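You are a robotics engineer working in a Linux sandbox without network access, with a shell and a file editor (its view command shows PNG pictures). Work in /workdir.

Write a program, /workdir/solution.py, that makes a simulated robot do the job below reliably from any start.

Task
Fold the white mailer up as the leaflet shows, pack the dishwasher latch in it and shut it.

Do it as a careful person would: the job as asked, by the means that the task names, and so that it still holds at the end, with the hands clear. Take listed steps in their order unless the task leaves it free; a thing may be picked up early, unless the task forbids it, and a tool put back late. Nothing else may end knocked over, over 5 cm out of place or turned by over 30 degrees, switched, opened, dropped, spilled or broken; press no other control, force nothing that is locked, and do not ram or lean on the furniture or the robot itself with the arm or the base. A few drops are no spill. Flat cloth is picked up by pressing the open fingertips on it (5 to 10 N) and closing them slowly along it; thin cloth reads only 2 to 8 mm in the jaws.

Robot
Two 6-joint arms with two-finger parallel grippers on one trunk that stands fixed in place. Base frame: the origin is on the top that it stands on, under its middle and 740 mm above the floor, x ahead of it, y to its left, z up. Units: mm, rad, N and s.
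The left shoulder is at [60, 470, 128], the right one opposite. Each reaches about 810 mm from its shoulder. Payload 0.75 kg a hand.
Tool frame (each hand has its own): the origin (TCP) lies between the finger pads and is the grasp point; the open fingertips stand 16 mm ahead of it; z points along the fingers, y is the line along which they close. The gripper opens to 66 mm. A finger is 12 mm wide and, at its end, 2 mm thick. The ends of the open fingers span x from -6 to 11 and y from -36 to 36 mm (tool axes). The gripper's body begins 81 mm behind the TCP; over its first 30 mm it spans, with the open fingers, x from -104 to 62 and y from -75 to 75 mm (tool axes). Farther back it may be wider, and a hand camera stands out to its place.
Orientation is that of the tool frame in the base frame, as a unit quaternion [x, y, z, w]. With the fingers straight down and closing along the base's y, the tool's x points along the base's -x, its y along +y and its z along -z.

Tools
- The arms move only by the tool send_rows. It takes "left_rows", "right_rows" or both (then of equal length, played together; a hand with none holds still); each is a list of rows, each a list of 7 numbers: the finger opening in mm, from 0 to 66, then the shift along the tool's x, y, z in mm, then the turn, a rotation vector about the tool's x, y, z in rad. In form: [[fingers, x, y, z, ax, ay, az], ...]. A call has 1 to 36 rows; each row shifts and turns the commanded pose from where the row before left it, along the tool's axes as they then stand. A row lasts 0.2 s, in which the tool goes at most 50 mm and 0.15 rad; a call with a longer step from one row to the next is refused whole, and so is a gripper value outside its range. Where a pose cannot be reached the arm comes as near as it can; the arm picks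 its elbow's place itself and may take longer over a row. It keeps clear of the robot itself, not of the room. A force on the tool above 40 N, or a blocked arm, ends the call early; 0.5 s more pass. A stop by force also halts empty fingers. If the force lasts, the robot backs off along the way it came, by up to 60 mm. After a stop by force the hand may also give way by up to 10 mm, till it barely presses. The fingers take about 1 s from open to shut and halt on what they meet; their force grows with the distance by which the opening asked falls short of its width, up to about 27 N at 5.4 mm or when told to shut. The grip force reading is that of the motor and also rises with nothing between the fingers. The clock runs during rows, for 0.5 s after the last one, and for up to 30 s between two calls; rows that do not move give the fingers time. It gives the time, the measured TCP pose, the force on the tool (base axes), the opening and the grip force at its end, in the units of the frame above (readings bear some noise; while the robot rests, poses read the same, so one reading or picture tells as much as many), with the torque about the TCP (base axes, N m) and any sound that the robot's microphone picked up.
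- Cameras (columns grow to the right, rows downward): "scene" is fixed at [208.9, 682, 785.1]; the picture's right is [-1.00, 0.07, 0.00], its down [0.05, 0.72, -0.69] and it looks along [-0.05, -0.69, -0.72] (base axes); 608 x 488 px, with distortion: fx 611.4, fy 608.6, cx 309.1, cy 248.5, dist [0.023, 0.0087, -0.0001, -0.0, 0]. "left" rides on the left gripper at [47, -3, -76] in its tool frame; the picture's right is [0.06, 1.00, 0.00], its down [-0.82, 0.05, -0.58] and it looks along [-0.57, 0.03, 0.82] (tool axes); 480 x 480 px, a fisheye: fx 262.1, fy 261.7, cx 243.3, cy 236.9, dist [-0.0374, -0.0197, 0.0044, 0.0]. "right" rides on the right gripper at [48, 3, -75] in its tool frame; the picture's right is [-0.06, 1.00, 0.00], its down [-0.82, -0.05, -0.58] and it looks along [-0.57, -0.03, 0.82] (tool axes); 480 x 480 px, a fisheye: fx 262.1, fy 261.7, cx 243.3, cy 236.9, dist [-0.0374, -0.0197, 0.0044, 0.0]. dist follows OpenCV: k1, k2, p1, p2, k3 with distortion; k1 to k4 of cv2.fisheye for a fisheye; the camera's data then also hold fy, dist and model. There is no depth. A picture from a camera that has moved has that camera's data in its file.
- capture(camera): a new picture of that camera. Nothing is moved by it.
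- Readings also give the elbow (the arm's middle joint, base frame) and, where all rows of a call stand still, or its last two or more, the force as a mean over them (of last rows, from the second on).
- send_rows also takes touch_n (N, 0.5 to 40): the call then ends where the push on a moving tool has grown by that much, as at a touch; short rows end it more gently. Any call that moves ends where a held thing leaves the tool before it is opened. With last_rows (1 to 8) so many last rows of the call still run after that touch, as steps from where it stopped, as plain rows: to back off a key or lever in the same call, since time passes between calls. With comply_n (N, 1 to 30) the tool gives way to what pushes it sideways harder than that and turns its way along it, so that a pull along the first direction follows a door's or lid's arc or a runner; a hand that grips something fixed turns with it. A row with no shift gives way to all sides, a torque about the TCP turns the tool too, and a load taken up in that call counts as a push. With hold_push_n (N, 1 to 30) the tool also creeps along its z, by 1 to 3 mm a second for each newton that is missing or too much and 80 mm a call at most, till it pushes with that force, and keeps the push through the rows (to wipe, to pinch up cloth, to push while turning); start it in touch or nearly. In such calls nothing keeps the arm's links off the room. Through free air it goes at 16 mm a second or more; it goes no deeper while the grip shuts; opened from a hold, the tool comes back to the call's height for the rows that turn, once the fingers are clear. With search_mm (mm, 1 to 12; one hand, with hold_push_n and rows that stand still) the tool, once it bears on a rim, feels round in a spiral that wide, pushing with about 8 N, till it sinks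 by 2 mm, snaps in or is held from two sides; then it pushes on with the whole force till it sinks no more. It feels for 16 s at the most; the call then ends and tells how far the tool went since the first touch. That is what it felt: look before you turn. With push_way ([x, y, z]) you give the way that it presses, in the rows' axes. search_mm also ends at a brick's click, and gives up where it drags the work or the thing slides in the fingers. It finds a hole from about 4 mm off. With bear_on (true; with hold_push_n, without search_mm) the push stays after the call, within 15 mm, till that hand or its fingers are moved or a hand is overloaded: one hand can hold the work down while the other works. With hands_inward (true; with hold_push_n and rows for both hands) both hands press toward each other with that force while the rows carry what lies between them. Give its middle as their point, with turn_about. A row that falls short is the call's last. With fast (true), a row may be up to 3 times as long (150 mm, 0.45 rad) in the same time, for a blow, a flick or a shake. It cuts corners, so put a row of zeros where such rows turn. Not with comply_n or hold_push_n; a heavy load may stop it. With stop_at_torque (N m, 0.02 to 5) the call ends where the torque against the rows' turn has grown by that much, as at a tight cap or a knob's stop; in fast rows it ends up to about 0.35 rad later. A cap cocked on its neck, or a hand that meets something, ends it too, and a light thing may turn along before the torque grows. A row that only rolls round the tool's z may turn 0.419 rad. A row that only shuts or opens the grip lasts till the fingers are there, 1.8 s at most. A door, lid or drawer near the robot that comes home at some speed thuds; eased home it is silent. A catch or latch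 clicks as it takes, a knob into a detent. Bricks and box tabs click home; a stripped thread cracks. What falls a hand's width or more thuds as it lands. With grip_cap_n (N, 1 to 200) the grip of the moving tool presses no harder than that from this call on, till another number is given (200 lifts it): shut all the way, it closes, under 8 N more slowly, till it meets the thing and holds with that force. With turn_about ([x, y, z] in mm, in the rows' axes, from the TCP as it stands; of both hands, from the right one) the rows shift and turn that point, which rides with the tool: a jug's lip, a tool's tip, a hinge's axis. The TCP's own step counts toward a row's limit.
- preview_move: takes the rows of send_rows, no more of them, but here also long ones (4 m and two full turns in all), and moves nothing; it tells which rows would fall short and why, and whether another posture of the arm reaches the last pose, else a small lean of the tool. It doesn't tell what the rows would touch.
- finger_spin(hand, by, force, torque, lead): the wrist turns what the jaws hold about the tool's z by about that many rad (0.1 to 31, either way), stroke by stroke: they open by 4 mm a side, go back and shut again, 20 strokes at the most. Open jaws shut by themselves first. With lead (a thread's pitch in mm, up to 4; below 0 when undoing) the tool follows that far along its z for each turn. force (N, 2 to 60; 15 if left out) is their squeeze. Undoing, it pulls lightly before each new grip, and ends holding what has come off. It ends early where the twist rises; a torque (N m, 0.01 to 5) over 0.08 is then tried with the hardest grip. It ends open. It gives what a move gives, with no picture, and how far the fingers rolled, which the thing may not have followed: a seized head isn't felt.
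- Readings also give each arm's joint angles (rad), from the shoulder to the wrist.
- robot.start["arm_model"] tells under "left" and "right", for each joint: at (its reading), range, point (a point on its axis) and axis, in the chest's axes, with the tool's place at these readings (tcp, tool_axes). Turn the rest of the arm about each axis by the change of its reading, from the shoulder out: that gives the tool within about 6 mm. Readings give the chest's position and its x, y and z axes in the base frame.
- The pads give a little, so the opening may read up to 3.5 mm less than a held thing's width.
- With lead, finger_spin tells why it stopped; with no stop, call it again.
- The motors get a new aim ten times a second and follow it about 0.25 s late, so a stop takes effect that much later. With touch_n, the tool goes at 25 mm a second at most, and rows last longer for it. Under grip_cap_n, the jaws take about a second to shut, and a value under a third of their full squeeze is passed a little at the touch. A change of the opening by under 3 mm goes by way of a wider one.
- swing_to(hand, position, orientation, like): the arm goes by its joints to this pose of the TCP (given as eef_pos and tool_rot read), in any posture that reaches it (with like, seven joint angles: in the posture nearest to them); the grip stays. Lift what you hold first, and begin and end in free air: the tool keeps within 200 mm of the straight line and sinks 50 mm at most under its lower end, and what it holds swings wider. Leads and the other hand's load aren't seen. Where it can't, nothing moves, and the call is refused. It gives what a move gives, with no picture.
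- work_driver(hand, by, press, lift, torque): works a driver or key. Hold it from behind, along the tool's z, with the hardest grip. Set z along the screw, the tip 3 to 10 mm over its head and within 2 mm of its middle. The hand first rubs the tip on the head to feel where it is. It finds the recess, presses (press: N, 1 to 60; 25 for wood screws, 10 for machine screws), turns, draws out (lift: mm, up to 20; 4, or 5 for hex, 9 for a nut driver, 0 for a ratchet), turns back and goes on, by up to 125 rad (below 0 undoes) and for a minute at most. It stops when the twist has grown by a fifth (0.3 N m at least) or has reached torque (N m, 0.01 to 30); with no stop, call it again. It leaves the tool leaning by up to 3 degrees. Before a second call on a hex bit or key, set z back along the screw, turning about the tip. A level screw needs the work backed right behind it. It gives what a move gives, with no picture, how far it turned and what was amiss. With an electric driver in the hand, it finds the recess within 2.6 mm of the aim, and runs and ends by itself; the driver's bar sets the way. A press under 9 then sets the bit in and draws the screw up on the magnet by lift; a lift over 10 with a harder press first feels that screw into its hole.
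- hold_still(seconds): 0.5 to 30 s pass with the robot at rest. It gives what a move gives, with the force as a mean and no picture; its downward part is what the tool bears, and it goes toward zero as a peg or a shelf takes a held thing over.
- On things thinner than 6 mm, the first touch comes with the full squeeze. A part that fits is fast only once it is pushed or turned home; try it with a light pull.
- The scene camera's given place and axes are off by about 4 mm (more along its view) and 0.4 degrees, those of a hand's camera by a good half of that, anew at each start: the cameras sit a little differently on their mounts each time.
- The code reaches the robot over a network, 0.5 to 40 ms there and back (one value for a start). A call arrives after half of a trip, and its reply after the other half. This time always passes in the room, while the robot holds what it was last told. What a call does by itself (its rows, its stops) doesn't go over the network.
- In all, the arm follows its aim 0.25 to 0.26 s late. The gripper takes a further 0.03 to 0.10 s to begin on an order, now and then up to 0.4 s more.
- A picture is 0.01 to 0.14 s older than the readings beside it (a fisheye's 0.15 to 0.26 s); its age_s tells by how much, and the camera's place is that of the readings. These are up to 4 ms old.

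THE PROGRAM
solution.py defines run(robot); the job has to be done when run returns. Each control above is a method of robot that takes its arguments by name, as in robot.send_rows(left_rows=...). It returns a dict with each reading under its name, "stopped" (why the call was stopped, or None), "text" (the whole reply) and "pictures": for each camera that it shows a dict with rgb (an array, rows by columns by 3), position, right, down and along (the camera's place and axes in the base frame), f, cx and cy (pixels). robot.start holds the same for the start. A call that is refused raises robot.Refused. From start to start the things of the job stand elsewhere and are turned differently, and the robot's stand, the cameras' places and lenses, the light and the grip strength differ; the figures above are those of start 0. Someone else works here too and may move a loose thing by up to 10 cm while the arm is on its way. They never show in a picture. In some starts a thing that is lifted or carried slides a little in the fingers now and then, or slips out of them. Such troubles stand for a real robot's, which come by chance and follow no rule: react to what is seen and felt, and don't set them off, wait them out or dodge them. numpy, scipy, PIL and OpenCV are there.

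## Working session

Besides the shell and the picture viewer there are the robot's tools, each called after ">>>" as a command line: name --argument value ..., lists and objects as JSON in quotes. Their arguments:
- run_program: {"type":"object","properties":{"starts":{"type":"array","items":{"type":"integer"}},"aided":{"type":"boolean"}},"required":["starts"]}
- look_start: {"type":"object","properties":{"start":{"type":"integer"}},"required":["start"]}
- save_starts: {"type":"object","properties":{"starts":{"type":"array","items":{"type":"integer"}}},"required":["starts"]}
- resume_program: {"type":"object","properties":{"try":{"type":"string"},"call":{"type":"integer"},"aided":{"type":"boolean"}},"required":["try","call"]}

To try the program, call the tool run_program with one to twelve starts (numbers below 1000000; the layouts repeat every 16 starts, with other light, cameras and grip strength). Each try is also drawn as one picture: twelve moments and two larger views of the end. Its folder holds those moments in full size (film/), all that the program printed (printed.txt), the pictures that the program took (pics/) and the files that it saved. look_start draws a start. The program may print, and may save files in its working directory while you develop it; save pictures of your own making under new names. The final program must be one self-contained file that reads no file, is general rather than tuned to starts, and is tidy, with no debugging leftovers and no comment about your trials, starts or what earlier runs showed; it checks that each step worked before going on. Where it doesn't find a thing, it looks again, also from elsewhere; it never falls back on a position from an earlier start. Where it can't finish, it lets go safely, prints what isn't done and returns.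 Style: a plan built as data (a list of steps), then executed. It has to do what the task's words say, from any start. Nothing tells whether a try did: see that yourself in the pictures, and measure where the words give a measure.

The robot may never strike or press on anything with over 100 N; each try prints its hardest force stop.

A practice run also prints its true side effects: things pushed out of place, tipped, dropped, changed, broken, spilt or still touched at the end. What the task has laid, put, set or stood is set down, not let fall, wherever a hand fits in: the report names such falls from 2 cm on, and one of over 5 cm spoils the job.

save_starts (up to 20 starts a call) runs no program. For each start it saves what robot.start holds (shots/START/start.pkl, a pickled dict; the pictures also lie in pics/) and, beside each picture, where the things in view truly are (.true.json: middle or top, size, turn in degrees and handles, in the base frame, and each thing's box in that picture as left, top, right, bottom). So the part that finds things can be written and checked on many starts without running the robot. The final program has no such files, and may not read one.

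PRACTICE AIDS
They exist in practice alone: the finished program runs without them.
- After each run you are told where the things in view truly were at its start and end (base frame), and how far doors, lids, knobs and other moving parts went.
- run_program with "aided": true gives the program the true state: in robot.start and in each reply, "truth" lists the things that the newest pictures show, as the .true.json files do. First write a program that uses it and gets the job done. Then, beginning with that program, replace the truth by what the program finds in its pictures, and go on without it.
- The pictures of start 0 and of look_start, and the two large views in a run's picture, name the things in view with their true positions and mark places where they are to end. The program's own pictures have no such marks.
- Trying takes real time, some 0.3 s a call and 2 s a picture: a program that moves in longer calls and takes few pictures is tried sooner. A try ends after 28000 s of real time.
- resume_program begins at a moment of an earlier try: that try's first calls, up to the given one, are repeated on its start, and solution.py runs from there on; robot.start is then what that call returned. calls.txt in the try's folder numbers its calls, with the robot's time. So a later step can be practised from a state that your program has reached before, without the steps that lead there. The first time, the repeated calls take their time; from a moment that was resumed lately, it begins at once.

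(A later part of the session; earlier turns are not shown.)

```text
truly, at the end (base frame, mm): white mailer right wall top middle [234.0, 47.0, 53.0], turned to 86.8 degrees (shut 90.0, open 0.0); white mailer left wall top middle [160.0, -118.0, 53.0], turned to 89.3 degrees (shut 90.0, open 0.0); white mailer right lid wing middle [231.0, 39.0, 32.0], turned to 91.1 degrees (shut 90.0, open 0.0); white mailer right outer wall middle [235.0, 50.0, 27.0], turned to 89.4 degrees (shut 90.0, open 0.0); white mailer right inner wall middle [232.0, 43.0, 28.0], turned to 92.4 degrees (shut 90.0, open 0.0); white mailer left lid wing middle [165.0, -109.0, 32.0], turned to 95.8 degrees (shut 90.0, open 0.0); white mailer left outer wall middle [159.0, -121.0, 27.0], turned to 89.4 degrees (shut 90.0, open 0.0); white mailer left inner wall middle [161.0, -114.0, 28.0], turned to 89.9 degrees (shut 90.0, open 0.0); white mailer lid middle [197.0, -35.0, 50.0], turned to 90.9 degrees (shut 90.0, open 0.0); white mailer front wall middle [250.0, -59.0, 27.0], turned to 85.8 degrees (shut 90.0, open 0.0); white mailer tuck flap middle [246.0, -57.0, 26.0], turned to 88.5 degrees (shut 90.0, open 0.0); white mailer back wall middle [146.0, -13.0, 27.0], turned to 91.5 degrees (shut 90.0, open 0.0)
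truly, parts that move: white mailer left front ear turns from 90 (shut) to 0 (open) degrees: -0 at the start, -24.9 to 160.3 on the way, 89.4 at the end; white mailer left outer wall turns from 90 (shut) to 0 (open) degrees: -0 at the start, -0 to 90.1 on the way, 89.4 at the end; white mailer left wall top turns from 90 (shut) to 0 (open) degrees: 0 at the start, 0 to 102.6 on the way, 89.3 at the end; white mailer front wall turns from 90 (shut) to 0 (open) degrees: 0 at the start, 0 to 145.1 on the way, 85.8 at the end; white mailer left inner wall turns from 90 (shut) to 0 (open) degrees: 0 at the start, 0 to 106.6 on the way, 89.9 at the end; white mailer left back ear turns from 90 (shut) to 0 (open) degrees: 0 at the start, -6 to 152.1 on the way, 89.5 at the end; white mailer back wall turns from 90 (shut) to 0 (open) degrees: -0 at the start, -0 to 91.5 on the way, 91.5 at the end; white mailer right front ear turns from 90 (shut) to 0 (open) degrees: -0 at the start, -24.9 to 155.2 on the way, 89.4 at the end
The latch is packed and the mailer is shut.

start 19: the program ran to its end; ended at 321 s after 228 calls; force stops 0; side effects: none; picture: runs/069_start19/film.png
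truly, at the start (base frame, mm): white mailer middle [184.0, -114.0, 2.0], turned 78.0 degrees; dishwasher latch middle [182.0, 199.0, 12.0], turned 51.0 degrees; white mailer inside top [180.0, -113.0, 3.0], turned 78.0 degrees; white mailer right front ear middle [286.0, -18.0, 2.0], turned to -0.0 degrees (shut 90.0, open 0.0); white mailer right inner wall middle [220.0, 59.0, 2.0], turned to 0.0 degrees (shut 90.0, open 0.0); white mailer right wall top middle [214.0, 31.0, 2.0], turned to 0.0 degrees (shut 90.0, open 0.0); white mailer right outer wall middle [208.0, 3.0, 2.0], turned to -0.0 degrees (shut 90.0, open 0.0); white mailer left front ear middle [239.0, -242.0, 2.0], turned to -0.0 degrees (shut 90.0, open 0.0); white mailer front wall middle [264.0, -130.0, 2.0], turned to 0.0 degrees (shut 90.0, open 0.0); white mailer right back ear middle [128.0, 15.0, 2.0], turned to 0.0 degrees (shut 90.0, open 0.0); white mailer left outer wall middle [159.0, -230.0, 2.0], turned to -0.0 degrees (shut 90.0, open 0.0); white mailer left wall top middle [154.0, -258.0, 2.0], turned to 0.0 degrees (shut 90.0, open 0.0); white mailer left inner wall middle [148.0, -286.0, 2.0], turned to 0.0 degrees (shut 90.0, open 0.0); white mailer back wall middle [103.0, -97.0, 2.0], turned to -0.0 degrees (shut 90.0, open 0.0); white mailer left back ear middle [81.0, -209.0, 2.0], turned to 0.0 degrees (shut 90.0, open 0.0); white mailer right lid wing middle [44.0, 18.0, 2.0], turned to 0.0 degrees (shut 90.0, open 0.0)
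truly, at the end (base frame, mm): white mailer middle [283.0, -165.0, 2.0], turned 92.0 degrees; dishwasher latch middle [94.0, 292.0, 12.0], turned 138.0 degrees; white mailer inside top [279.0, -165.0, 3.0], turned 92.0 degrees; white mailer right inner wall middle [278.0, 11.0, 2.0], turned to -0.0 degrees (shut 90.0, open 0.0); white mailer right wall top middle [279.0, -18.0, 2.0], turned to 0.2 degrees (shut 90.0, open 0.0); white mailer right outer wall middle [280.0, -46.0, 2.0], turned to 0.0 degrees (shut 90.0, open 0.0); white mailer right front ear middle [360.0, -48.0, 2.0], turned to 0.0 degrees (shut 90.0, open 0.0); white mailer left front ear middle [367.0, -277.0, 2.0], turned to 0.1 degrees (shut 90.0, open 0.0); white mailer left wall top middle [288.0, -313.0, 2.0], turned to 0.4 degrees (shut 90.0, open 0.0); white mailer left inner wall middle [289.0, -341.0, 2.0], turned to -0.0 degrees (shut 90.0, open 0.0); white mailer left outer wall middle [287.0, -284.0, 2.0], turned to -0.0 degrees (shut 90.0, open 0.0); white mailer right back ear middle [199.0, -53.0, 2.0], turned to 0.0 degrees (shut 90.0, open 0.0); white mailer left back ear middle [206.0, -282.0, 2.0], turned to 0.1 degrees (shut 90.0, open 0.0); white mailer front wall middle [365.0, -163.0, 2.0], turned to 0.1 degrees (shut 90.0, open 0.0); white mailer right lid wing middle [116.0, -70.0, 2.0], turned to 0.0 degrees (shut 90.0, open 0.0); white mailer back wall middle [201.0, -168.0, 2.0], turned to -0.0 degrees (shut 90.0, open 0.0)
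truly, parts that move: white mailer right front ear turns from 90 (shut) to 0 (open) degrees: -0 at the start, -0 to 0.1 on the way, 0 at the end; white mailer right inner wall turns from 90 (shut) to 0 (open) degrees: 0 at the start, 0 to 0 on the way, -0 at the end; white mailer right wall top turns from 90 (shut) to 0 (open) degrees: 0 at the start, 0 to 0.2 on the way, 0.2 at the end; white mailer right outer wall turns from 90 (shut) to 0 (open) degrees: -0 at the start, -0 to -0 on the way, 0 at the end; white mailer left front ear turns from 90 (shut) to 0 (open) degrees: -0 at the start, -0 to 0.1 on the way, 0.1 at the end; white mailer front wall turns from 90 (shut) to 0 (open) degrees: 0 at the start, 0 to 0.1 on the way, 0.1 at the end; white mailer right back ear turns from 90 (shut) to 0 (open) degrees: 0 at the start, 0 to 0 on the way, 0 at the end; white mailer left outer wall turns from 90 (shut) to 0 (open) degrees: -0 at the start, -0 to -0 on the way, -0 at the end
Trying to refine the calibration: the pictures of the blank disagree.
Trying to refine the calibration: the pictures of the blank disagree.
Trying to refine the calibration: the pictures of the blank disagree.
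Not done: refine the calibration; fold the front wall up; turn the lid to the right hand; fold the back wall up; turn the left side to the hands; fold the left ears in; crease the left wall; roll the left wall over; turn the right side to the hands; fold the right ears in; crease the right wall; roll the right wall over; fold the right wing in; turn the left side to the hands; fold the left wing in; pack the latch; crease the lid; shut the lid

start 22: the program ran to its end; ended at 625 s after 315 calls; force stops 0; side effects: none; picture: runs/069_start22/film.png
truly, at the start (base frame, mm): white mailer middle [151.0, -111.0, 2.0], turned 111.0 degrees; dishwasher latch middle [170.0, 201.0, 12.0], turned -95.0 degrees; white mailer inside top [147.0, -113.0, 3.0], turned 111.0 degrees; white mailer right front ear middle [186.0, 24.0, 2.0], turned to -0.0 degrees (shut 90.0, open 0.0); white mailer front wall middle [228.0, -83.0, 2.0], turned to 0.0 degrees (shut 90.0, open 0.0); white mailer left front ear middle [267.0, -190.0, 2.0], turned to -0.0 degrees (shut 90.0, open 0.0); white mailer left wall top middle [203.0, -250.0, 2.0], turned to 0.0 degrees (shut 90.0, open 0.0); white mailer left outer wall middle [193.0, -223.0, 2.0], turned to -0.0 degrees (shut 90.0, open 0.0); white mailer left inner wall middle [213.0, -276.0, 2.0], turned to 0.0 degrees (shut 90.0, open 0.0); white mailer right outer wall middle [109.0, 0.0, 2.0], turned to -0.0 degrees (shut 90.0, open 0.0); white mailer right wall top middle [99.0, 27.0, 2.0], turned to 0.0 degrees (shut 90.0, open 0.0); white mailer right inner wall middle [89.0, 54.0, 2.0], turned to 0.0 degrees (shut 90.0, open 0.0); white mailer left back ear middle [116.0, -247.0, 2.0], turned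 to 0.0 degrees (shut 90.0, open 0.0); white mailer back wall middle [74.0, -140.0, 2.0], turned to -0.0 degrees (shut 90.0, open 0.0); white mailer right back ear middle [35.0, -32.0, 2.0], turned to 0.0 degrees (shut 90.0, open 0.0); white mailer left lid wing middle [33.0, -263.0, 2.0], turned to 0.0 degrees (shut 90.0, open 0.0)
truly, at the end (base frame, mm): white mailer middle [256.0, -5.0, 2.0], turned 158.0 degrees; dishwasher latch middle [90.0, 288.0, 12.0], turned -49.0 degrees; white mailer inside top [254.0, -9.0, 3.0], turned 158.0 degrees; white mailer tuck flap middle [178.0, -192.0, 112.0], turned to 0.2 degrees (shut 90.0, open 0.0); white mailer left lid wing middle [294.0, -175.0, 66.0], turned to -1.7 degrees (shut 90.0, open 0.0); white mailer front wall middle [280.0, 54.0, 26.0], turned to 74.1 degrees (shut 90.0, open 0.0); white mailer lid middle [202.0, -135.0, 65.0], turned to 0.3 degrees (shut 90.0, open 0.0); white mailer right front ear middle [176.0, 101.0, 23.0], turned to -11.4 degrees (shut 90.0, open 0.0); white mailer left front ear middle [387.0, 15.0, 23.0], turned to -12.9 degrees (shut 90.0, open 0.0); white mailer back wall middle [226.0, -76.0, 17.0], turned to 36.9 degrees (shut 90.0, open 0.0); white mailer right lid wing middle [108.0, -98.0, 66.0], turned to 0.0 degrees (shut 90.0, open 0.0); white mailer right outer wall middle [146.0, 41.0, 2.0], turned to 0.0 degrees (shut 90.0, open 0.0); white mailer left outer wall middle [366.0, -51.0, 2.0], turned to 0.1 degrees (shut 90.0, open 0.0); white mailer left back ear middle [333.0, -119.0, 16.0], turned to -0.0 degrees (shut 90.0, open 0.0); white mailer right back ear middle [121.0, -32.0, 16.0], turned to -1.5 degrees (shut 90.0, open 0.0); white mailer right wall top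 middle [119.0, 52.0, 2.0], turned to 1.0 degrees (shut 90.0, open 0.0)
truly, parts that move: white mailer right front ear turns from 90 (shut) to 0 (open) degrees: -0 at the start, -27.6 to 0.1 on the way, -11.4 at the end; white mailer front wall turns from 90 (shut) to 0 (open) degrees: 0 at the start, 0 to 146.1 on the way, 74.1 at the end; white mailer left front ear turns from 90 (shut) to 0 (open) degrees: -0 at the start, -27.6 to -0 on the way, -12.9 at the end; white mailer left wall top turns from 90 (shut) to 0 (open) degrees: 0 at the start, 0 to 0.1 on the way, 0 at the end; white mailer left outer wall turns from 90 (shut) to 0 (open) degrees: -0 at the start, -0 to 0.6 on the way, 0.1 at the end; white mailer left inner wall turns from 90 (shut) to 0 (open) degrees: 0 at the start, 0 to 0 on the way, -0 at the end; white mailer right outer wall turns from 90 (shut) to 0 (open) degrees: -0 at the start, -1.1 to 4 on the way, 0 at the end; white mailer right wall top turns from 90 (shut) to 0 (open) degrees: 0 at the start, 0 to 1.6 on the way, 1 at the end
Trying to fold the back wall up: the back panel rests at 41 degrees.
Trying to fold the back wall up: the back panel rests at 42 degrees.
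Trying to fold the back wall up: the back panel rests at 40 degrees.
Not done: fold the back wall up; turn the left side to the hands; fold the left ears in; crease the left wall; roll the left wall over; turn the right side to the hands; fold the right ears in; crease the right wall; roll the right wall over; fold the right wing in; turn the left side to the hands; fold the left wing in; pack the latch; crease the lid; shut the lid

start 23: the program ran to its end; ended at 365 s after 207 calls; force stops 0; side effects: none; picture: runs/069_start23/film.png
truly, at the start (base frame, mm): white mailer middle [196.0, -85.0, 2.0], turned 66.0 degrees; dishwasher latch middle [11.0, 198.0, 12.0], turned -119.0 degrees; white mailer inside top [192.0, -84.0, 3.0], turned 66.0 degrees; white mailer right inner wall middle [267.0, 76.0, 2.0], turned to 0.0 degrees (shut 90.0, open 0.0); white mailer right wall top middle [256.0, 50.0, 2.0], turned to 0.0 degrees (shut 90.0, open 0.0); white mailer right front ear middle [316.0, -13.0, 2.0], turned to -0.0 degrees (shut 90.0, open 0.0); white mailer right outer wall middle [244.0, 23.0, 2.0], turned to -0.0 degrees (shut 90.0, open 0.0); white mailer right back ear middle [168.0, 52.0, 2.0], turned to 0.0 degrees (shut 90.0, open 0.0); white mailer front wall middle [271.0, -118.0, 2.0], turned to 0.0 degrees (shut 90.0, open 0.0); white mailer left front ear middle [224.0, -223.0, 2.0], turned to -0.0 degrees (shut 90.0, open 0.0); white mailer left outer wall middle [148.0, -194.0, 2.0], turned to -0.0 degrees (shut 90.0, open 0.0); white mailer right lid wing middle [86.0, 73.0, 2.0], turned to 0.0 degrees (shut 90.0, open 0.0); white mailer left wall top middle [136.0, -221.0, 2.0], turned to 0.0 degrees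 (shut 90.0, open 0.0); white mailer back wall middle [121.0, -52.0, 2.0], turned to -0.0 degrees (shut 90.0, open 0.0); white mailer left inner wall middle [125.0, -247.0, 2.0], turned to 0.0 degrees (shut 90.0, open 0.0); white mailer left back ear middle [76.0, -158.0, 2.0], turned to 0.0 degrees (shut 90.0, open 0.0)
truly, at the end (base frame, mm): white mailer middle [265.0, -12.0, 2.0], turned 155.0 degrees; dishwasher latch middle [11.0, 198.0, 12.0], turned -119.0 degrees; white mailer inside top [264.0, -16.0, 3.0], turned 155.0 degrees; white mailer left lid wing middle [298.0, -183.0, 67.0], turned to -1.8 degrees (shut 90.0, open 0.0); white mailer tuck flap middle [182.0, -194.0, 114.0], turned to 0.1 degrees (shut 90.0, open 0.0); white mailer lid middle [207.0, -139.0, 67.0], turned to 0.7 degrees (shut 90.0, open 0.0); white mailer left back ear middle [338.0, -129.0, 16.0], turned to 0.2 degrees (shut 90.0, open 0.0); white mailer back wall middle [233.0, -82.0, 17.0], turned to 37.6 degrees (shut 90.0, open 0.0); white mailer left outer wall middle [374.0, -62.0, 2.0], turned to 0.0 degrees (shut 90.0, open 0.0); white mailer right lid wing middle [115.0, -98.0, 68.0], turned to 0.4 degrees (shut 90.0, open 0.0); white mailer left wall top middle [400.0, -74.0, 2.0], turned to 0.3 degrees (shut 90.0, open 0.0); white mailer left inner wall middle [426.0, -86.0, 2.0], turned to -0.0 degrees (shut 90.0, open 0.0); white mailer left front ear middle [395.0, -2.0, 25.0], turned to -11.7 degrees (shut 90.0, open 0.0); white mailer front wall middle [290.0, 41.0, 27.0], turned to 86.0 degrees (shut 90.0, open 0.0); white mailer right back ear middle [130.0, -33.0, 16.0], turned to -1.5 degrees (shut 90.0, open 0.0); white mailer right outer wall middle [157.0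, 38.0, 2.0], turned to -0.0 degrees (shut 90.0, open 0.0)
truly, parts that move: white mailer right inner wall turns from 90 (shut) to 0 (open) degrees: 0 at the start, 0 to 0.2 on the way, 0.2 at the end; white mailer right wall top turns from 90 (shut) to 0 (open) degrees: 0 at the start, 0 to 1.1 on the way, 1.1 at the end; white mailer right front ear turns from 90 (shut) to 0 (open) degrees: -0 at the start, -25.7 to -0 on the way, -11.7 at the end; white mailer right outer wall turns from 90 (shut) to 0 (open) degrees: -0 at the start, -0.2 to 1.1 on the way, -0 at the end; white mailer right back ear turns from 90 (shut) to 0 (open) degrees: 0 at the start, -4 to 1.4 on the way, -1.5 at the end; white mailer front wall turns from 90 (shut) to 0 (open) degrees: 0 at the start, 0 to 145.4 on the way, 86 at the end; white mailer left front ear turns from 90 (shut) to 0 (open) degrees: -0 at the start, -25.7 to 0.1 on the way, -11.7 at the end; white mailer left outer wall turns from 90 (shut) to 0 (open) degrees: -0 at the start, -0 to 0.2 on the way, 0 at the end
Trying to fold the back wall up: the back panel rests at 40 degrees.
Trying to fold the back wall up: the right hand cannot reach.
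Trying to fold the back wall up: the right hand cannot reach.
Not done: fold the back wall up; turn the left side to the hands; fold the left ears in; crease the left wall; roll the left wall over; turn the right side to the hands; fold the right ears in; crease the right wall; roll the right wall over; fold the right wing in; turn the left side to the hands; fold the left wing in; pack the latch; crease the lid; shut the lid

start 24: the program ran to its end; ended at 669 s after 365 calls; force stops 0; side effects: none; picture: runs/069_start24/film.png
truly, at the start (base frame, mm): white mailer middle [117.0, -155.0, 2.0], turned 81.0 degrees; dishwasher latch middle [155.0, 166.0, 12.0], turned -10.0 degrees; white mailer inside top [113.0, -154.0, 3.0], turned 81.0 degrees; white mailer left front ear middle [178.0, -281.0, 2.0], turned to -0.0 degrees (shut 90.0, open 0.0); white mailer front wall middle [198.0, -168.0, 2.0], turned to 0.0 degrees (shut 90.0, open 0.0); white mailer left inner wall middle [89.0, -329.0, 2.0], turned to 0.0 degrees (shut 90.0, open 0.0); white mailer left wall top middle [93.0, -301.0, 2.0], turned to 0.0 degrees (shut 90.0, open 0.0); white mailer left outer wall middle [98.0, -272.0, 2.0], turned to -0.0 degrees (shut 90.0, open 0.0); white mailer right front ear middle [215.0, -55.0, 2.0], turned to -0.0 degrees (shut 90.0, open 0.0); white mailer left back ear middle [19.0, -255.0, 2.0], turned to 0.0 degrees (shut 90.0, open 0.0); white mailer back wall middle [36.0, -142.0, 2.0], turned to -0.0 degrees (shut 90.0, open 0.0); white mailer right outer wall middle [136.0, -37.0, 2.0], turned to -0.0 degrees (shut 90.0, open 0.0)
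truly, at the end (base frame, mm): white mailer middle [195.0, -133.0, 2.0], turned 63.0 degrees; dishwasher latch middle [89.0, 285.0, 12.0], turned -45.0 degrees; white mailer inside top [191.0, -132.0, 3.0], turned 63.0 degrees; white mailer right wall top middle [236.0, -53.0, 54.0], turned to 70.3 degrees (shut 90.0, open 0.0); white mailer right lid wing middle [179.0, -12.0, 108.0], turned to 1.4 degrees (shut 90.0, open 0.0); white mailer right inner wall middle [234.0, -57.0, 30.0], turned to 106.9 degrees (shut 90.0, open 0.0); white mailer right outer wall middle [238.0, -50.0, 27.0], turned to 89.6 degrees (shut 90.0, open 0.0); white mailer tuck flap middle [125.0, -97.0, 183.0], turned to 0.1 degrees (shut 90.0, open 0.0); white mailer front wall middle [246.0, -160.0, 27.0], turned to 86.7 degrees (shut 90.0, open 0.0); white mailer lid middle [133.0, -102.0, 107.0], turned to 0.3 degrees (shut 90.0, open 0.0); white mailer back wall middle [142.0, -106.0, 27.0], turned to 82.7 degrees (shut 90.0, open 0.0); white mailer left lid wing middle [88.0, -191.0, 108.0], turned to 4.1 degrees (shut 90.0, open 0.0); white mailer left front ear middle [199.0, -264.0, 25.0], turned to -12.8 degrees (shut 90.0, open 0.0); white mailer left outer wall middle [140.0, -239.0, 2.0], turned to 0.2 degrees (shut 90.0, open 0.0); white mailer left back ear middle [89.0, -208.0, 26.0], turned to -0.8 degrees (shut 90.0, open 0.0); white mailer left wall top middle [127.0, -265.0, 2.0], turned to 1.1 degrees (shut 90.0, open 0.0)
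truly, parts that move: white mailer left front ear turns from 90 (shut) to 0 (open) degrees: -0 at the start, -27.5 to 0.1 on the way, -12.8 at the end; white mailer front wall turns from 90 (shut) to 0 (open) degrees: 0 at the start, 0 to 146 on the way, 86.7 at the end; white mailer left inner wall turns from 90 (shut) to 0 (open) degrees: 0 at the start, 0 to 1.2 on the way, 1.1 at the end; white mailer left wall top turns from 90 (shut) to 0 (open) degrees: 0 at the start, 0 to 1.6 on the way, 1.1 at the end; white mailer left outer wall turns from 90 (shut) to 0 (open) degrees: -0 at the start, -0 to 2.4 on the way, 0.2 at the end; white mailer right front ear turns from 90 (shut) to 0 (open) degrees: -0 at the start, -27.5 to 155.9 on the way, 89.5 at the end; white mailer left back ear turns from 90 (shut) to 0 (open) degrees: 0 at the start, -6.2 to 0.2 on the way, -0.8 at the end; white mailer back wall turns from 90 (shut) to 0 (open) degrees: -0 at the start, -0 to 82.8 on the way, 82.7 at the end
Trying to slide the blank to the edge of the table: the blank did not come along.
Trying to roll the left wall over: the tabs did not click home.
Trying to roll the left wall over: the tabs did not click home.
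Trying to roll the left wall over: the tabs did not click home.
Not done: roll the left wall over; turn the right side to the hands; fold the right ears in; crease the right wall; roll the right wall over; fold the right wing in; turn the left side to the hands; fold the left wing in; pack the latch; crease the lid; shut the lid

start 25: the program ran to its end; ended at 513 s after 268 calls; force stops 0; side effects: none; picture: runs/069_start25/film.png
truly, at the start (base frame, mm): white mailer middle [239.0, -42.0, 2.0], turned 101.0 degrees; dishwasher latch middle [283.0, 200.0, 12.0], turned 150.0 degrees; white mailer inside top [235.0, -43.0, 3.0], turned 101.0 degrees; white mailer left front ear middle [340.0, -138.0, 2.0], turned to -0.0 degrees (shut 90.0, open 0.0); white mailer left outer wall middle [262.0, -159.0, 2.0], turned to -0.0 degrees (shut 90.0, open 0.0); white mailer front wall middle [319.0, -26.0, 2.0], turned to 0.0 degrees (shut 90.0, open 0.0); white mailer left wall top middle [268.0, -187.0, 2.0], turned to 0.0 degrees (shut 90.0, open 0.0); white mailer left inner wall middle [273.0, -215.0, 2.0], turned to 0.0 degrees (shut 90.0, open 0.0); white mailer right front ear middle [295.0, 86.0, 2.0], turned to -0.0 degrees (shut 90.0, open 0.0); white mailer right inner wall middle [204.0, 131.0, 2.0], turned to 0.0 degrees (shut 90.0, open 0.0); white mailer right wall top middle [209.0, 103.0, 2.0], turned to 0.0 degrees (shut 90.0, open 0.0); white mailer left back ear middle [182.0, -170.0, 2.0], turned to 0.0 degrees (shut 90.0, open 0.0); white mailer right outer wall middle [215.0, 75.0, 2.0], turned to -0.0 degrees (shut 90.0, open 0.0); white mailer back wall middle [158.0, -58.0, 2.0], turned to -0.0 degrees (shut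 90.0, open 0.0); white mailer right back ear middle [137.0, 54.0, 2.0], turned to 0.0 degrees (shut 90.0, open 0.0); white mailer left lid wing middle [98.0, -173.0, 2.0], turned to 0.0 degrees (shut 90.0, open 0.0)
truly, at the end (base frame, mm): white mailer middle [279.0, -28.0, 2.0], turned 153.0 degrees; dishwasher latch middle [90.0, 291.0, 12.0], turned 135.0 degrees; white mailer inside top [277.0, -32.0, 3.0], turned 153.0 degrees; white mailer left lid wing middle [304.0, -199.0, 69.0], turned to -1.7 degrees (shut 90.0, open 0.0); white mailer tuck flap middle [188.0, -205.0, 117.0], turned to 0.4 degrees (shut 90.0, open 0.0); white mailer lid middle [215.0, -152.0, 68.0], turned to 0.8 degrees (shut 90.0, open 0.0); white mailer left back ear middle [346.0, -147.0, 17.0], turned to 0.1 degrees (shut 90.0, open 0.0); white mailer back wall middle [244.0, -96.0, 17.0], turned to 38.4 degrees (shut 90.0, open 0.0); white mailer left outer wall middle [385.0, -82.0, 2.0], turned to 0.0 degrees (shut 90.0, open 0.0); white mailer left wall top middle [410.0, -95.0, 2.0], turned to 0.1 degrees (shut 90.0, open 0.0); white mailer right lid wing middle [126.0, -107.0, 69.0], turned to 0.1 degrees (shut 90.0, open 0.0); white mailer left inner wall middle [436.0, -108.0, 2.0], turned to -0.0 degrees (shut 90.0, open 0.0); white mailer left front ear middle [411.0, -20.0, 24.0], turned to -13.2 degrees (shut 90.0, open 0.0); white mailer front wall middle [307.0, 28.0, 26.0], turned to 75.8 degrees (shut 90.0, open 0.0); white mailer right back ear middle [142.0, -44.0, 16.0], turned to -1.5 degrees (shut 90.0, open 0.0); white mailer right outer wall middle [173.0, 26.0, 2.0], turned to -0.0 degrees (shut 90.0, open 0.0)
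truly, parts that move: white mailer left front ear turns from 90 (shut) to 0 (open) degrees: -0 at the start, -27.9 to 0.1 on the way, -13.2 at the end; white mailer left outer wall turns from 90 (shut) to 0 (open) degrees: -0 at the start, -0 to 0.4 on the way, 0 at the end; white mailer front wall turns from 90 (shut) to 0 (open) degrees: 0 at the start, 0 to 146.1 on the way, 75.8 at the end; white mailer left wall top turns from 90 (shut) to 0 (open) degrees: 0 at the start, 0 to 0.1 on the way, 0.1 at the end; white mailer left inner wall turns from 90 (shut) to 0 (open) degrees: 0 at the start, 0 to 0 on the way, -0 at the end; white mailer right front ear turns from 90 (shut) to 0 (open) degrees: -0 at the start, -27.9 to 0.1 on the way, -10 at the end; white mailer right inner wall turns from 90 (shut) to 0 (open) degrees: 0 at the start, 0 to 1.3 on the way, 1.1 at the end; white mailer right wall top turns from 90 (shut) to 0 (open) degrees: 0 at the start, 0 to 1.7 on the way, 1 at the end
Trying to fold the back wall up: the back panel rests at 40 degrees.
Trying to fold the back wall up: the back panel rests at 41 degrees.
Trying to fold the back wall up: the right hand cannot reach.
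Not done: fold the back wall up; turn the left side to the hands; fold the left ears in; crease the left wall; roll the left wall over; turn the right side to the hands; fold the right ears in; crease the right wall; roll the right wall over; fold the right wing in; turn the left side to the hands; fold the left wing in; pack the latch; crease the lid; shut the lid

start 27: the program ran to its end; ended at 680 s after 371 calls; force stops 0; side effects: none; picture: runs/069_start27/film.png
truly, at the start (base frame, mm): white mailer middle [200.0, -152.0, 2.0], turned 57.0 degrees; dishwasher latch middle [194.0, 173.0, 12.0], turned -146.0 degrees; white mailer inside top [197.0, -150.0, 3.0], turned 57.0 degrees; white mailer right inner wall middle [295.0, -4.0, 2.0], turned to 0.0 degrees (shut 90.0, open 0.0); white mailer right wall top middle [280.0, -27.0, 2.0], turned to 0.0 degrees (shut 90.0, open 0.0); white mailer right outer wall middle [264.0, -52.0, 2.0], turned to -0.0 degrees (shut 90.0, open 0.0); white mailer right front ear middle [330.0, -99.0, 2.0], turned to -0.0 degrees (shut 90.0, open 0.0); white mailer right back ear middle [194.0, -12.0, 2.0], turned to 0.0 degrees (shut 90.0, open 0.0); white mailer right lid wing middle [116.0, 21.0, 2.0], turned to 0.0 degrees (shut 90.0, open 0.0); white mailer front wall middle [269.0, -196.0, 2.0], turned to 0.0 degrees (shut 90.0, open 0.0); white mailer back wall middle [131.0, -108.0, 2.0], turned to -0.0 degrees (shut 90.0, open 0.0); white mailer left front ear middle [206.0, -292.0, 2.0], turned to -0.0 degrees (shut 90.0, open 0.0); white mailer lid middle [63.0, -64.0, 2.0], turned to -0.0 degrees (shut 90.0, open 0.0); white mailer left outer wall middle [136.0, -252.0, 2.0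], turned to -0.0 degrees (shut 90.0, open 0.0); white mailer left wall top middle [120.0, -276.0, 2.0], turned to 0.0 degrees (shut 90.0, open 0.0); white mailer left inner wall middle [105.0, -300.0, 2.0], turned to 0.0 degrees (shut 90.0, open 0.0)
truly, at the end (base frame, mm): white mailer middle [312.0, 433.0, 2.0], turned 130.0 degrees; dishwasher latch middle [90.0, 290.0, 12.0], turned 135.0 degrees; white mailer inside top [309.0, 430.0, 3.0], turned 130.0 degrees; white mailer tuck flap middle [241.0, 374.0, 181.0], turned to 0.1 degrees (shut 90.0, open 0.0); white mailer lid middle [252.0, 383.0, 105.0], turned to 0.9 degrees (shut 90.0, open 0.0); white mailer left lid wing middle [318.0, 307.0, 107.0], turned to 3.3 degrees (shut 90.0, open 0.0); white mailer right lid wing middle [188.0, 460.0, 107.0], turned to 1.4 degrees (shut 90.0, open 0.0); white mailer left back ear middle [338.0, 306.0, 25.0], turned to -1.0 degrees (shut 90.0, open 0.0); white mailer right inner wall middle [247.0, 509.0, 54.0], turned to 61.8 degrees (shut 90.0, open 0.0); white mailer back wall middle [264.0, 393.0, 27.0], turned to 78.1 degrees (shut 90.0, open 0.0); white mailer right back ear middle [224.0, 479.0, 30.0], turned to 85.5 degrees (shut 90.0, open 0.0); white mailer right wall top middle [231.0, 528.0, 44.0], turned to 53.2 degrees (shut 90.0, open 0.0); white mailer front wall middle [357.0, 472.0, 27.0], turned to 82.1 degrees (shut 90.0, open 0.0); white mailer right front ear middle [280.0, 525.0, 29.0], turned to 88.2 degrees (shut 90.0, open 0.0); white mailer right outer wall middle [241.0, 517.0, 21.0], turned to 50.5 degrees (shut 90.0, open 0.0); white mailer left front ear middle [434.0, 387.0, 25.0], turned to -10.1 degrees (shut 90.0, open 0.0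)
truly, parts that move: white mailer right inner wall turns from 90 (shut) to 0 (open) degrees: 0 at the start, 0 to 118.1 on the way, 61.8 at the end; white mailer right wall top turns from 90 (shut) to 0 (open) degrees: 0 at the start, 0 to 99.5 on the way, 53.2 at the end; white mailer right outer wall turns from 90 (shut) to 0 (open) degrees: -0 at the start, -0.1 to 90.4 on the way, 50.5 at the end; white mailer right front ear turns from 90 (shut) to 0 (open) degrees: -0 at the start, -23.6 to 160 on the way, 88.2 at the end; white mailer right back ear turns from 90 (shut) to 0 (open) degrees: 0 at the start, -3.6 to 150.2 on the way, 85.5 at the end; white mailer right lid wing turns from 90 (shut) to 0 (open) degrees: 0 at the start, 0 to 1.5 on the way, 1.4 at the end; white mailer front wall turns from 90 (shut) to 0 (open) degrees: 0 at the start, 0 to 144.6 on the way, 82.1 at the end; white mailer back wall turns from 90 (shut) to 0 (open) degrees: -0 at the start, -0 to 82.2 on the way, 78.1 at the end
Trying to fold the back wall up: a pose is out of reach.
Trying to roll the left wall over: the holding hand missed its spot.
Trying to roll the left wall over: the right hand cannot reach.
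Trying to roll the left wall over: the right hand cannot reach.
Not done: roll the left wall over; turn the right side to the hands; fold the right ears in; crease the right wall; roll the right wall over; fold the right wing in; turn the left side to the hands; fold the left wing in; pack the latch; crease the lid; shut the lid

start 28: the program ran to its end; ended at 573 s after 297 calls; force stops 0; side effects: none; picture: runs/069_start28/film.png
truly, at the start (base frame, mm): white mailer middle [130.0, -202.0, 2.0], turned 102.0 degrees; dishwasher latch middle [60.0, 148.0, 12.0], turned 100.0 degrees; white mailer inside top [126.0, -203.0, 3.0], turned 102.0 degrees; white mailer right front ear middle [185.0, -74.0, 2.0], turned to -0.0 degrees (shut 90.0, open 0.0); white mailer front wall middle [210.0, -185.0, 2.0], turned to 0.0 degrees (shut 90.0, open 0.0); white mailer right wall top middle [99.0, -58.0, 2.0], turned to 0.0 degrees (shut 90.0, open 0.0); white mailer right inner wall middle [93.0, -30.0, 2.0], turned to 0.0 degrees (shut 90.0, open 0.0); white mailer right outer wall middle [105.0, -86.0, 2.0], turned to -0.0 degrees (shut 90.0, open 0.0); white mailer right back ear middle [27.0, -107.0, 2.0], turned to 0.0 degrees (shut 90.0, open 0.0); white mailer left front ear middle [233.0, -298.0, 2.0], turned to -0.0 degrees (shut 90.0, open 0.0); white mailer left inner wall middle [167.0, -375.0, 2.0], turned to 0.0 degrees (shut 90.0, open 0.0); white mailer back wall middle [50.0, -220.0, 2.0], turned to -0.0 degrees (shut 90.0, open 0.0); white mailer left wall top middle [161.0, -347.0, 2.0], turned to 0.0 degrees (shut 90.0, open 0.0); white mailer left outer wall middle [155.0, -319.0, 2.0], turned to -0.0 degrees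 (shut 90.0, open 0.0); white mailer right lid wing middle [-51.0, -138.0, 2.0], turned to 0.0 degrees (shut 90.0, open 0.0); white mailer left back ear middle [75.0, -331.0, 2.0], turned to 0.0 degrees (shut 90.0, open 0.0)
truly, at the end (base frame, mm): white mailer middle [417.0, 432.0, -659.0], turned 92.0 degrees; dishwasher latch middle [85.0, 292.0, 12.0], turned 133.0 degrees
truly, parts that move: white mailer right front ear turns from 90 (shut) to 0 (open) degrees: -0 at the start, -26.4 to 157.9 on the way, 89.2 at the end; white mailer front wall turns from 90 (shut) to 0 (open) degrees: 0 at the start, 0 to 145.6 on the way, 82.3 at the end; white mailer right wall top turns from 90 (shut) to 0 (open) degrees: 0 at the start, -0.2 to 101.1 on the way, 69.5 at the end; white mailer right inner wall turns from 90 (shut) to 0 (open) degrees: 0 at the start, 0 to 118.4 on the way, 90.7 at the end; white mailer right outer wall turns from 90 (shut) to 0 (open) degrees: -0 at the start, -0.1 to 90.4 on the way, 88.4 at the end; white mailer right back ear turns from 90 (shut) to 0 (open) degrees: 0 at the start, -3.8 to 152.6 on the way, 89.2 at the end; white mailer left front ear turns from 90 (shut) to 0 (open) degrees: -0 at the start, -26.4 to -0 on the way, -12.1 at the end; white mailer left inner wall turns from 90 (shut) to 0 (open) degrees: 0 at the start, 0 to 1.3 on the way, 1.3 at the end
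Trying to roll the left wall over: the holding hand missed its spot.
Trying to roll the left wall over: the right hand cannot reach.
Trying to roll the left wall over: the right hand cannot reach.
Not done: roll the left wall over; turn the right side to the hands; fold the right ears in; crease the right wall; roll the right wall over; fold the right wing in; turn the left side to the hands; fold the left wing in; pack the latch; crease the lid; shut the lid

start 29: the program ran to its end; ended at 641 s after 336 calls; force stops 0; side effects: none; picture: runs/069_start29/film.png
truly, at the start (base frame, mm): white mailer middle [202.0, -15.0, 2.0], turned 125.0 degrees; dishwasher latch middle [105.0, 213.0, 12.0], turned -47.0 degrees; white mailer inside top [198.0, -18.0, 3.0], turned 125.0 degrees; white mailer left front ear middle [333.0, -63.0, 2.0], turned to -0.0 degrees (shut 90.0, open 0.0); white mailer left outer wall middle [270.0, -113.0, 2.0], turned to -0.0 degrees (shut 90.0, open 0.0); white mailer left wall top middle [286.0, -137.0, 2.0], turned to 0.0 degrees (shut 90.0, open 0.0); white mailer left inner wall middle [302.0, -160.0, 2.0], turned to 0.0 degrees (shut 90.0, open 0.0); white mailer front wall middle [269.0, 31.0, 2.0], turned to 0.0 degrees (shut 90.0, open 0.0); white mailer left back ear middle [201.0, -156.0, 2.0], turned to 0.0 degrees (shut 90.0, open 0.0); white mailer back wall middle [134.0, -62.0, 2.0], turned to -0.0 degrees (shut 90.0, open 0.0); white mailer right front ear middle [203.0, 125.0, 2.0], turned to -0.0 degrees (shut 90.0, open 0.0); white mailer right outer wall middle [134.0, 82.0, 2.0], turned to -0.0 degrees (shut 90.0, open 0.0); white mailer left lid wing middle [124.0, -192.0,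 2.0], turned to 0.0 degrees (shut 90.0, open 0.0); white mailer lid middle [68.0, -108.0, 2.0], turned to -0.0 degrees (shut 90.0, open 0.0); white mailer right wall top middle [117.0, 106.0, 2.0], turned to 0.0 degrees (shut 90.0, open 0.0); white mailer right back ear middle [70.0, 33.0, 2.0], turned to 0.0 degrees (shut 90.0, open 0.0)
truly, at the end (base frame, mm): white mailer middle [204.0, -126.0, 2.0], turned 64.0 degrees; dishwasher latch middle [105.0, 213.0, 12.0], turned -47.0 degrees; white mailer inside top [201.0, -124.0, 3.0], turned 64.0 degrees; white mailer right wall top middle [244.0, -45.0, 54.0], turned to 70.2 degrees (shut 90.0, open 0.0); white mailer right front ear middle [274.0, -60.0, 28.0], turned to 89.5 degrees (shut 90.0, open 0.0); white mailer right lid wing middle [186.0, -5.0, 108.0], turned to 1.3 degrees (shut 90.0, open 0.0); white mailer right inner wall middle [242.0, -49.0, 30.0], turned to 106.8 degrees (shut 90.0, open 0.0); white mailer right outer wall middle [245.0, -42.0, 27.0], turned to 89.6 degrees (shut 90.0, open 0.0); white mailer tuck flap middle [134.0, -92.0, 183.0], turned to -0.0 degrees (shut 90.0, open 0.0); white mailer front wall middle [257.0, -152.0, 27.0], turned to 85.6 degrees (shut 90.0, open 0.0); white mailer right back ear middle [212.0, -30.0, 29.0], turned to 89.5 degrees (shut 90.0, open 0.0); white mailer lid middle [142.0, -96.0, 107.0], turned to 0.5 degrees (shut 90.0, open 0.0); white mailer back wall middle [151.0, -100.0, 27.0], turned to 82.8 degrees (shut 90.0, open 0.0); white mailer left lid wing middle [99.0, -186.0, 108.0], turned to 4.3 degrees (shut 90.0, open 0.0); white mailer left front ear middle [210.0, -256.0, 25.0], turned to -8.4 degrees (shut 90.0, open 0.0); white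 mailer left outer wall middle [152.0, -233.0, 2.0], turned to 0.2 degrees (shut 90.0, open 0.0)
truly, parts that move: white mailer left front ear turns from 90 (shut) to 0 (open) degrees: -0 at the start, -20.8 to 0.1 on the way, -8.4 at the end; white mailer left outer wall turns from 90 (shut) to 0 (open) degrees: -0 at the start, -0 to 2.4 on the way, 0.2 at the end; white mailer left wall top turns from 90 (shut) to 0 (open) degrees: 0 at the start, 0 to 1.7 on the way, 1.1 at the end; white mailer left inner wall turns from 90 (shut) to 0 (open) degrees: 0 at the start, 0 to 1.3 on the way, 1.1 at the end; white mailer front wall turns from 90 (shut) to 0 (open) degrees: 0 at the start, 0 to 143.6 on the way, 85.6 at the end; white mailer left back ear turns from 90 (shut) to 0 (open) degrees: 0 at the start, -6.4 to 0.1 on the way, -0.8 at the end; white mailer back wall turns from 90 (shut) to 0 (open) degrees: -0 at the start, -0 to 82.8 on the way, 82.8 at the end; white mailer right front ear turns from 90 (shut) to 0 (open) degrees: -0 at the start, -20.8 to 157.7 on the way, 89.5 at the end
Trying to roll the left wall over: the tabs did not click home.
Trying to roll the left wall over: the tabs did not click home.
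Trying to roll the left wall over: the tabs did not click home.
Not done: roll the left wall over; turn the right side to the hands; fold the right ears in; crease the right wall; roll the right wall over; fold the right wing in; turn the left side to the hands; fold the left wing in; pack the latch; crease the lid; shut the lid

start 31: the program ran to its end; ended at 491 s after 255 calls; force stops 0; side effects: none; picture: runs/069_start31/film.png
truly, at the start (base frame, mm): white mailer middle [192.0, -152.0, 2.0], turned 104.0 degrees; dishwasher latch middle [102.0, 274.0, 12.0], turned 56.0 degrees; white mailer inside top [188.0, -153.0, 3.0], turned 104.0 degrees; white mailer right front ear middle [242.0, -21.0, 2.0], turned to -0.0 degrees (shut 90.0, open 0.0); white mailer left front ear middle [298.0, -244.0, 2.0], turned to -0.0 degrees (shut 90.0, open 0.0); white mailer left inner wall middle [234.0, -323.0, 2.0], turned to 0.0 degrees (shut 90.0, open 0.0); white mailer left wall top middle [227.0, -295.0, 2.0], turned to 0.0 degrees (shut 90.0, open 0.0); white mailer left outer wall middle [220.0, -267.0, 2.0], turned to -0.0 degrees (shut 90.0, open 0.0); white mailer right inner wall middle [149.0, 19.0, 2.0], turned to 0.0 degrees (shut 90.0, open 0.0); white mailer right wall top middle [156.0, -8.0, 2.0], turned to 0.0 degrees (shut 90.0, open 0.0); white mailer right outer wall middle [163.0, -36.0, 2.0], turned to -0.0 degrees (shut 90.0, open 0.0); white mailer front wall middle [271.0, -132.0, 2.0], turned to 0.0 degrees (shut 90.0, open 0.0); white mailer left back ear middle [141.0, -283.0, 2.0], turned to 0.0 degrees (shut 90.0, open 0.0); white mailer right back ear middle [86.0, -60.0, 2.0], turned to 0.0 degrees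 (shut 90.0, open 0.0); white mailer back wall middle [112.0, -172.0, 2.0], turned to -0.0 degrees (shut 90.0, open 0.0); white mailer left lid wing middle [57.0, -289.0, 2.0], turned to 0.0 degrees (shut 90.0, open 0.0)
truly, at the end (base frame, mm): white mailer middle [254.0, -15.0, 2.0], turned 154.0 degrees; dishwasher latch middle [102.0, 274.0, 12.0], turned 56.0 degrees; white mailer inside top [253.0, -19.0, 3.0], turned 154.0 degrees; white mailer left lid wing middle [282.0, -187.0, 68.0], turned to -1.7 degrees (shut 90.0, open 0.0); white mailer tuck flap middle [166.0, -195.0, 115.0], turned to 0.0 degrees (shut 90.0, open 0.0); white mailer lid middle [193.0, -141.0, 67.0], turned to 0.9 degrees (shut 90.0, open 0.0); white mailer left back ear middle [324.0, -134.0, 16.0], turned to 0.1 degrees (shut 90.0, open 0.0); white mailer back wall middle [220.0, -84.0, 17.0], turned to 37.7 degrees (shut 90.0, open 0.0); white mailer left outer wall middle [361.0, -68.0, 2.0], turned to -0.1 degrees (shut 90.0, open 0.0); white mailer right lid wing middle [102.0, -98.0, 68.0], turned to -0.8 degrees (shut 90.0, open 0.0); white mailer left wall top middle [387.0, -81.0, 1.0], turned to -0.0 degrees (shut 90.0, open 0.0); white mailer left inner wall middle [412.0, -93.0, 1.0], turned to -0.0 degrees (shut 90.0, open 0.0); white mailer left front ear middle [386.0, -5.0, 24.0], turned to -13.4 degrees (shut 90.0, open 0.0); white mailer front wall middle [282.0, 40.0, 26.0], turned to 77.6 degrees (shut 90.0, open 0.0); white mailer right back ear middle [118.0, -33.0, 16.0], turned to -1.4 degrees (shut 90.0, open 0.0); white mailer right outer wall middle [147.0, 37.0, 2.0], turned to 0.0 degrees (shut 90.0, open 0.0)
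truly, parts that move: white mailer right front ear turns from 90 (shut) to 0 (open) degrees: -0 at the start, -28.1 to -0 on the way, -13.2 at the end; white mailer left front ear turns from 90 (shut) to 0 (open) degrees: -0 at the start, -28.1 to -0 on the way, -13.4 at the end; white mailer left inner wall turns from 90 (shut) to 0 (open) degrees: 0 at the start, 0 to 0 on the way, -0 at the end; white mailer left wall top turns from 90 (shut) to 0 (open) degrees: 0 at the start, 0 to 0 on the way, -0 at the end; white mailer left outer wall turns from 90 (shut) to 0 (open) degrees: -0 at the start, -0.1 to 0.5 on the way, -0.1 at the end; white mailer right inner wall turns from 90 (shut) to 0 (open) degrees: 0 at the start, 0 to 1.3 on the way, 1.1 at the end; white mailer right wall top turns from 90 (shut) to 0 (open) degrees: 0 at the start, 0 to 1.7 on the way, 1 at the end; white mailer right outer wall turns from 90 (shut) to 0 (open) degrees: -0 at the start, -0.1 to 4.3 on the way, 0 at the end
Trying to fold the back wall up: the back panel rests at 41 degrees.
Trying to fold the back wall up: the back panel rests at 41 degrees.
Trying to fold the back wall up: the right hand cannot reach.
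Not done: fold the back wall up; turn the left side to the hands; fold the left ears in; crease the left wall; roll the left wall over; turn the right side to the hands; fold the right ears in; crease the right wall; roll the right wall over; fold the right wing in; turn the left side to the hands; fold the left wing in; pack the latch; crease the lid; shut the lid
```

```bash
cd /workdir
for s in 16 23 18 17; do echo == $s; sed -n '/^-- 6/,/^-- 7\|FAILED/p' runs/069_start$s/log.txt | cut -c1-170 | head -32; done
```

```text
== 16
-- 6 fold the back wall up, after call 179 
     go 183 n(-2 -1 1)g65.8 f(2 -0 0)g40.0 (208 -109 40) F87 FE+-13 FE--13
     go 184 f(2 -1 -4)g2.0 (209 -107 40) F86 FE+-13 FE--13
     go 185 f(2 -0 -1)g2.0 (210 -107 40) t11 F80 FE+-13 FE--13
     go 186 n(-2 -1 -1)g65.8 (210 -107 40) t11 F81 FE+-13 FE--13
     go 187 f(-2 -1 -1)g2.0 (208 -109 40) t7 F93 FE+-13 FE--13
     go 188 f(0 2 1)g40.0 (208 -109 40) t6 F87 FE+-13 FE--13
     go 191 f(-1 -1 -1)g40.0 (208 -108 40) t6 F87 FE+-13 FE--13
     go 192 f(-2 -1 1)g39.7 (207 -109 40) F87 FE+-13 FE--13 B11 L4 W-13
     go 193 n(-3 3 -3)g36.5 (206 -109 39) F87 FE+-13 FE--13 B74 L8 W-6
     go 195 n(-2 -2 -0)g57.4 (207 -107 40) F87 FE+-13 FE--13 B39 W-6
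     go 196 f(0 -1 -1)g36.5 (208 -105 39) F87 FE+-13 FE--13 B37 W-6
     go 197 f(1 -3 -1)g36.5 (208 -105 39) F87 FE+-13 FE--13 B37 W-6
   SHORT 198 left hand out of reach, approached as far as the arm can: row 7 (row 7: the arm would meet the robot's body; short by 5.0 mm and 0.017 rad)
   SHORT 202 left hand out of reach, approached as far as the arm can: row 7 (row 7: the arm would meet the robot's body; short by 5.0 mm and 0.017 rad)
     go 205 f(-1 -0 0)g36.5 (208 -106 39) F87 FE+-13 FE--13 B37 W-6
     go 206 n(1 1 -0)g38.6 (273 2 72) F87 FE+-13 FE--13 B46 W--6
     go 208 n(-1 -1 -0)g38.3 (262 -12 65) F87 FE+-13 FE--13 B39
     go 209 n(-2 -0 0)g38.3 f(1 -1 0)g36.5 (262 -12 65) F87 FE+-13 FE--13 B38
     go 210 f(-1 -1 -1)g36.5 (262 -12 65) F87 FE+-13 FE--13 B38
   saw 217 q0.98 err (3.5 -2.1 -0.3) FE+-3/-13 | true (262 -12 65) F87 FE+-13 FE--13 B38
   FAILED 217 the back panel rests at 40 degrees (262 -12 65) F87 FE+-13 FE--13 B38
== 23
-- 6 fold the back wall up, after call 155 
     go 159 n(-2 -2 0)g65.8 f(-0 1 -1)g39.9 (215 -109 40) FE+-12 F86 FE--12
     go 160 f(-0 -0 -6)g1.8 (215 -108 40) FE+-12 F86 FE--12
     go 161 f(-0 0 -2)g1.8 (214 -107 40) t11 FE+-12 F80 FE--12
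     go 162 n(-0 0 -1)g65.8 (214 -107 40) t11 FE+-12 F80 FE--12
     go 163 f(-2 -1 -1)g1.8 (214 -108 40) t6 FE+-12 F92 FE--12
     go 164 f(-1 0 -1)g39.9 (214 -109 40) t6 FE+-12 F87 FE--12
     go 167 f(-3 -1 0)g39.9 (214 -109 40) t6 FE+-12 F87 FE--12
     go 168 f(-3 -1 2)g39.9 (213 -109 39) FE+-12 F87 FE--12 B10 L4 W-12
     go 169 n(-2 2 -3)g36.8 (214 -108 40) FE+-12 F87 FE--12 B73 L9 W-8
     go 171 n(-1 -1 0)g57.4 (215 -106 41) FE+-12 F87 FE--12 B38 W-7
     go 172 f(-2 0 0)g36.8 (216 -103 40) FE+-12 F86 FE--12 B37 W-7
     go 173 f(-1 -1 0)g36.8 (216 -103 40) FE+-12 F86 FE--12 B37 W-7
   SHORT 174 left hand out of reach, approached as far as the arm can: row 8 (row 8: the arm would meet the robot's body; short by 4.0 mm and 0.017 rad)
     go 177 f(0 -0 0)g36.8 (216 -104 40) FE+-12 F86 FE--12 B37 W-7
     go 178 n(2 1 -1)g38.5 (275 7 74) FE+-12 BE+-4 F86 FE--12 B44 L3 W--8
     go 180 n(-2 -2 0)g38.5 (265 -12 65) FE+-12 F86 FE--12 B38
     go 181 n(-1 -1 1)g38.5 f(0 -1 -1)g36.8 (265 -12 65) FE+-12 F86 FE--12 B38
     go 182 f(-2 1 -0)g36.8 (265 -12 65) FE+-12 F86 FE--12 B38
   saw 189 q0.98 err (-0.5 -1.5 -0.2) FE+2/-12 | true (265 -12 65) FE+-12 F86 FE--12 B38
   FAILED 189 the back panel rests at 40 degrees (265 -12 65) FE+-12 F86 FE--12 B38
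== 18
-- 6 fold the back wall up, after call 162 
     go 166 n(-2 -1 0)g66.0 f(-0 -1 0)g40.0 (220 -111 40) FE--12 F86 FE+-12
     go 167 f(-1 -4 -5)g2.0 (221 -110 40) FE--12 F86 FE+-12
     go 168 f(0 -0 -2)g2.0 (223 -111 40) t11 FE--12 F80 FE+-12
     go 169 n(-0 0 0)g66.0 (223 -111 40) t11 FE--12 F80 FE+-12
     go 170 f(-0 -0 1)g2.0 (223 -113 39) t6 FE--12 F92 FE+-12
     go 171 f(-0 -0 -0)g40.0 (223 -113 39) t7 FE--12 F86 FE+-12
     go 174 f(-4 -2 0)g40.0 (223 -112 39) t7 FE--12 F86 FE+-12
     go 175 f(-4 -2 1)g40.0 (223 -113 39) FE--12 F86 B11 FE+-12 W-14 L4
     go 176 n(-2 3 -3)g36.8 (224 -110 40) FE--12 F86 B71 FE+-12 W-7 L11
     go 178 n(-0 -1 0)g57.6 (225 -109 41) FE--12 F86 B37 FE+-12 W-7
     go 179 f(-1 1 -1)g36.8 (226 -107 40) FE--12 F86 B36 FE+-12 W-7
     go 180 f(1 -1 -1)g36.8 (226 -107 40) FE--12 F86 B36 FE+-12 W-7
     go 181 f(0 -1 2)g36.4 (226 -108 40) FE--12 F86 B36 FE+-12 W-7
     go 182 n(-0 2 -0)g39.6 (226 -107 40) FE--12 F86 B36 FE+-12 L7 BE+-3
     go 184 n(-1 -1 0)g38.0 (227 -106 41) FE--11 F86 B81 FE+-11 W-4
     go 185 n(-1 0 -0)g38.0 f(1 -1 -2)g36.8 (226 -105 41) FE--11 F86 B81 FE+-11 W-4
     go 186 f(-0 1 0)g36.8 (226 -105 41) FE--11 F86 B81 FE+-11 W-4
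   saw 193 q0.98 err (-5.5 1.9 -0.4) | true (226 -105 41) FE--11 F86 B81 FE+-11 W-4
-- 7 turn the left side to the hands, after call 193 
== 17
-- 6 fold the back wall up, after call 167 
     go 171 n(-2 -1 1)g65.7 f(-0 1 1)g39.9 (220 -107 40) FE+-11 F84 FE--11
     go 172 f(0 -2 -4)g1.9 (219 -107 40) FE+-11 F84 FE--11
     go 173 f(-0 1 -1)g1.9 (220 -107 40) t11 FE+-11 F80 FE--11
     go 174 n(-1 0 -1)g65.7 (220 -107 40) t11 FE+-11 F80 FE--11
     go 175 f(-2 -1 -1)g1.9 (219 -109 39) t6 FE+-11 F91 FE--11
     go 176 f(-0 -0 -1)g39.9 (219 -109 39) t7 FE+-11 F86 FE--11
     go 179 f(-3 -1 -0)g39.9 (219 -109 39) t7 FE+-11 F86 FE--11
     go 180 f(-4 -2 1)g40.3 (218 -109 39) FE+-11 F86 FE--11 B11 W-13 L4
     go 181 n(-2 3 -3)g37.2 (220 -107 40) FE+-11 F86 FE--11 B73 W-8 L10
     go 183 n(-1 -0 0)g58.1 (221 -105 41) FE+-11 F86 FE--11 B38 W-7
     go 184 f(-1 0 -1)g36.5 (222 -101 40) FE+-11 F86 FE--11 B37 W-7
     go 185 f(0 -1 -0)g36.5 (222 -101 40) FE+-11 F86 FE--11 B37 W-7
     go 186 f(-1 -1 2)g36.1 (222 -101 40) FE+-11 F86 FE--11 B37 W-7
     go 187 n(0 1 2)g39.5 (222 -101 40) FE+-11 F86 FE--11 BE+-3 B37 W-3 L8
     go 189 n(-1 -0 -1)g38.4 (223 -100 40) FE+-11 F86 FE--11 B82 W-4
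     go 190 n(0 1 -1)g38.4 f(-0 0 -1)g36.5 (222 -100 40) FE+-11 F86 FE--11 B82 W-4
     go 191 f(-1 -0 -0)g36.5 (222 -100 40) FE+-11 F86 FE--11 B82 W-4
   saw 198 q0.98 err (-6.8 0.3 -0.3) | true (222 -100 40) FE+-11 F86 FE--11 B82 W-4
-- 7 turn the left side to the hands, after call 198 
```

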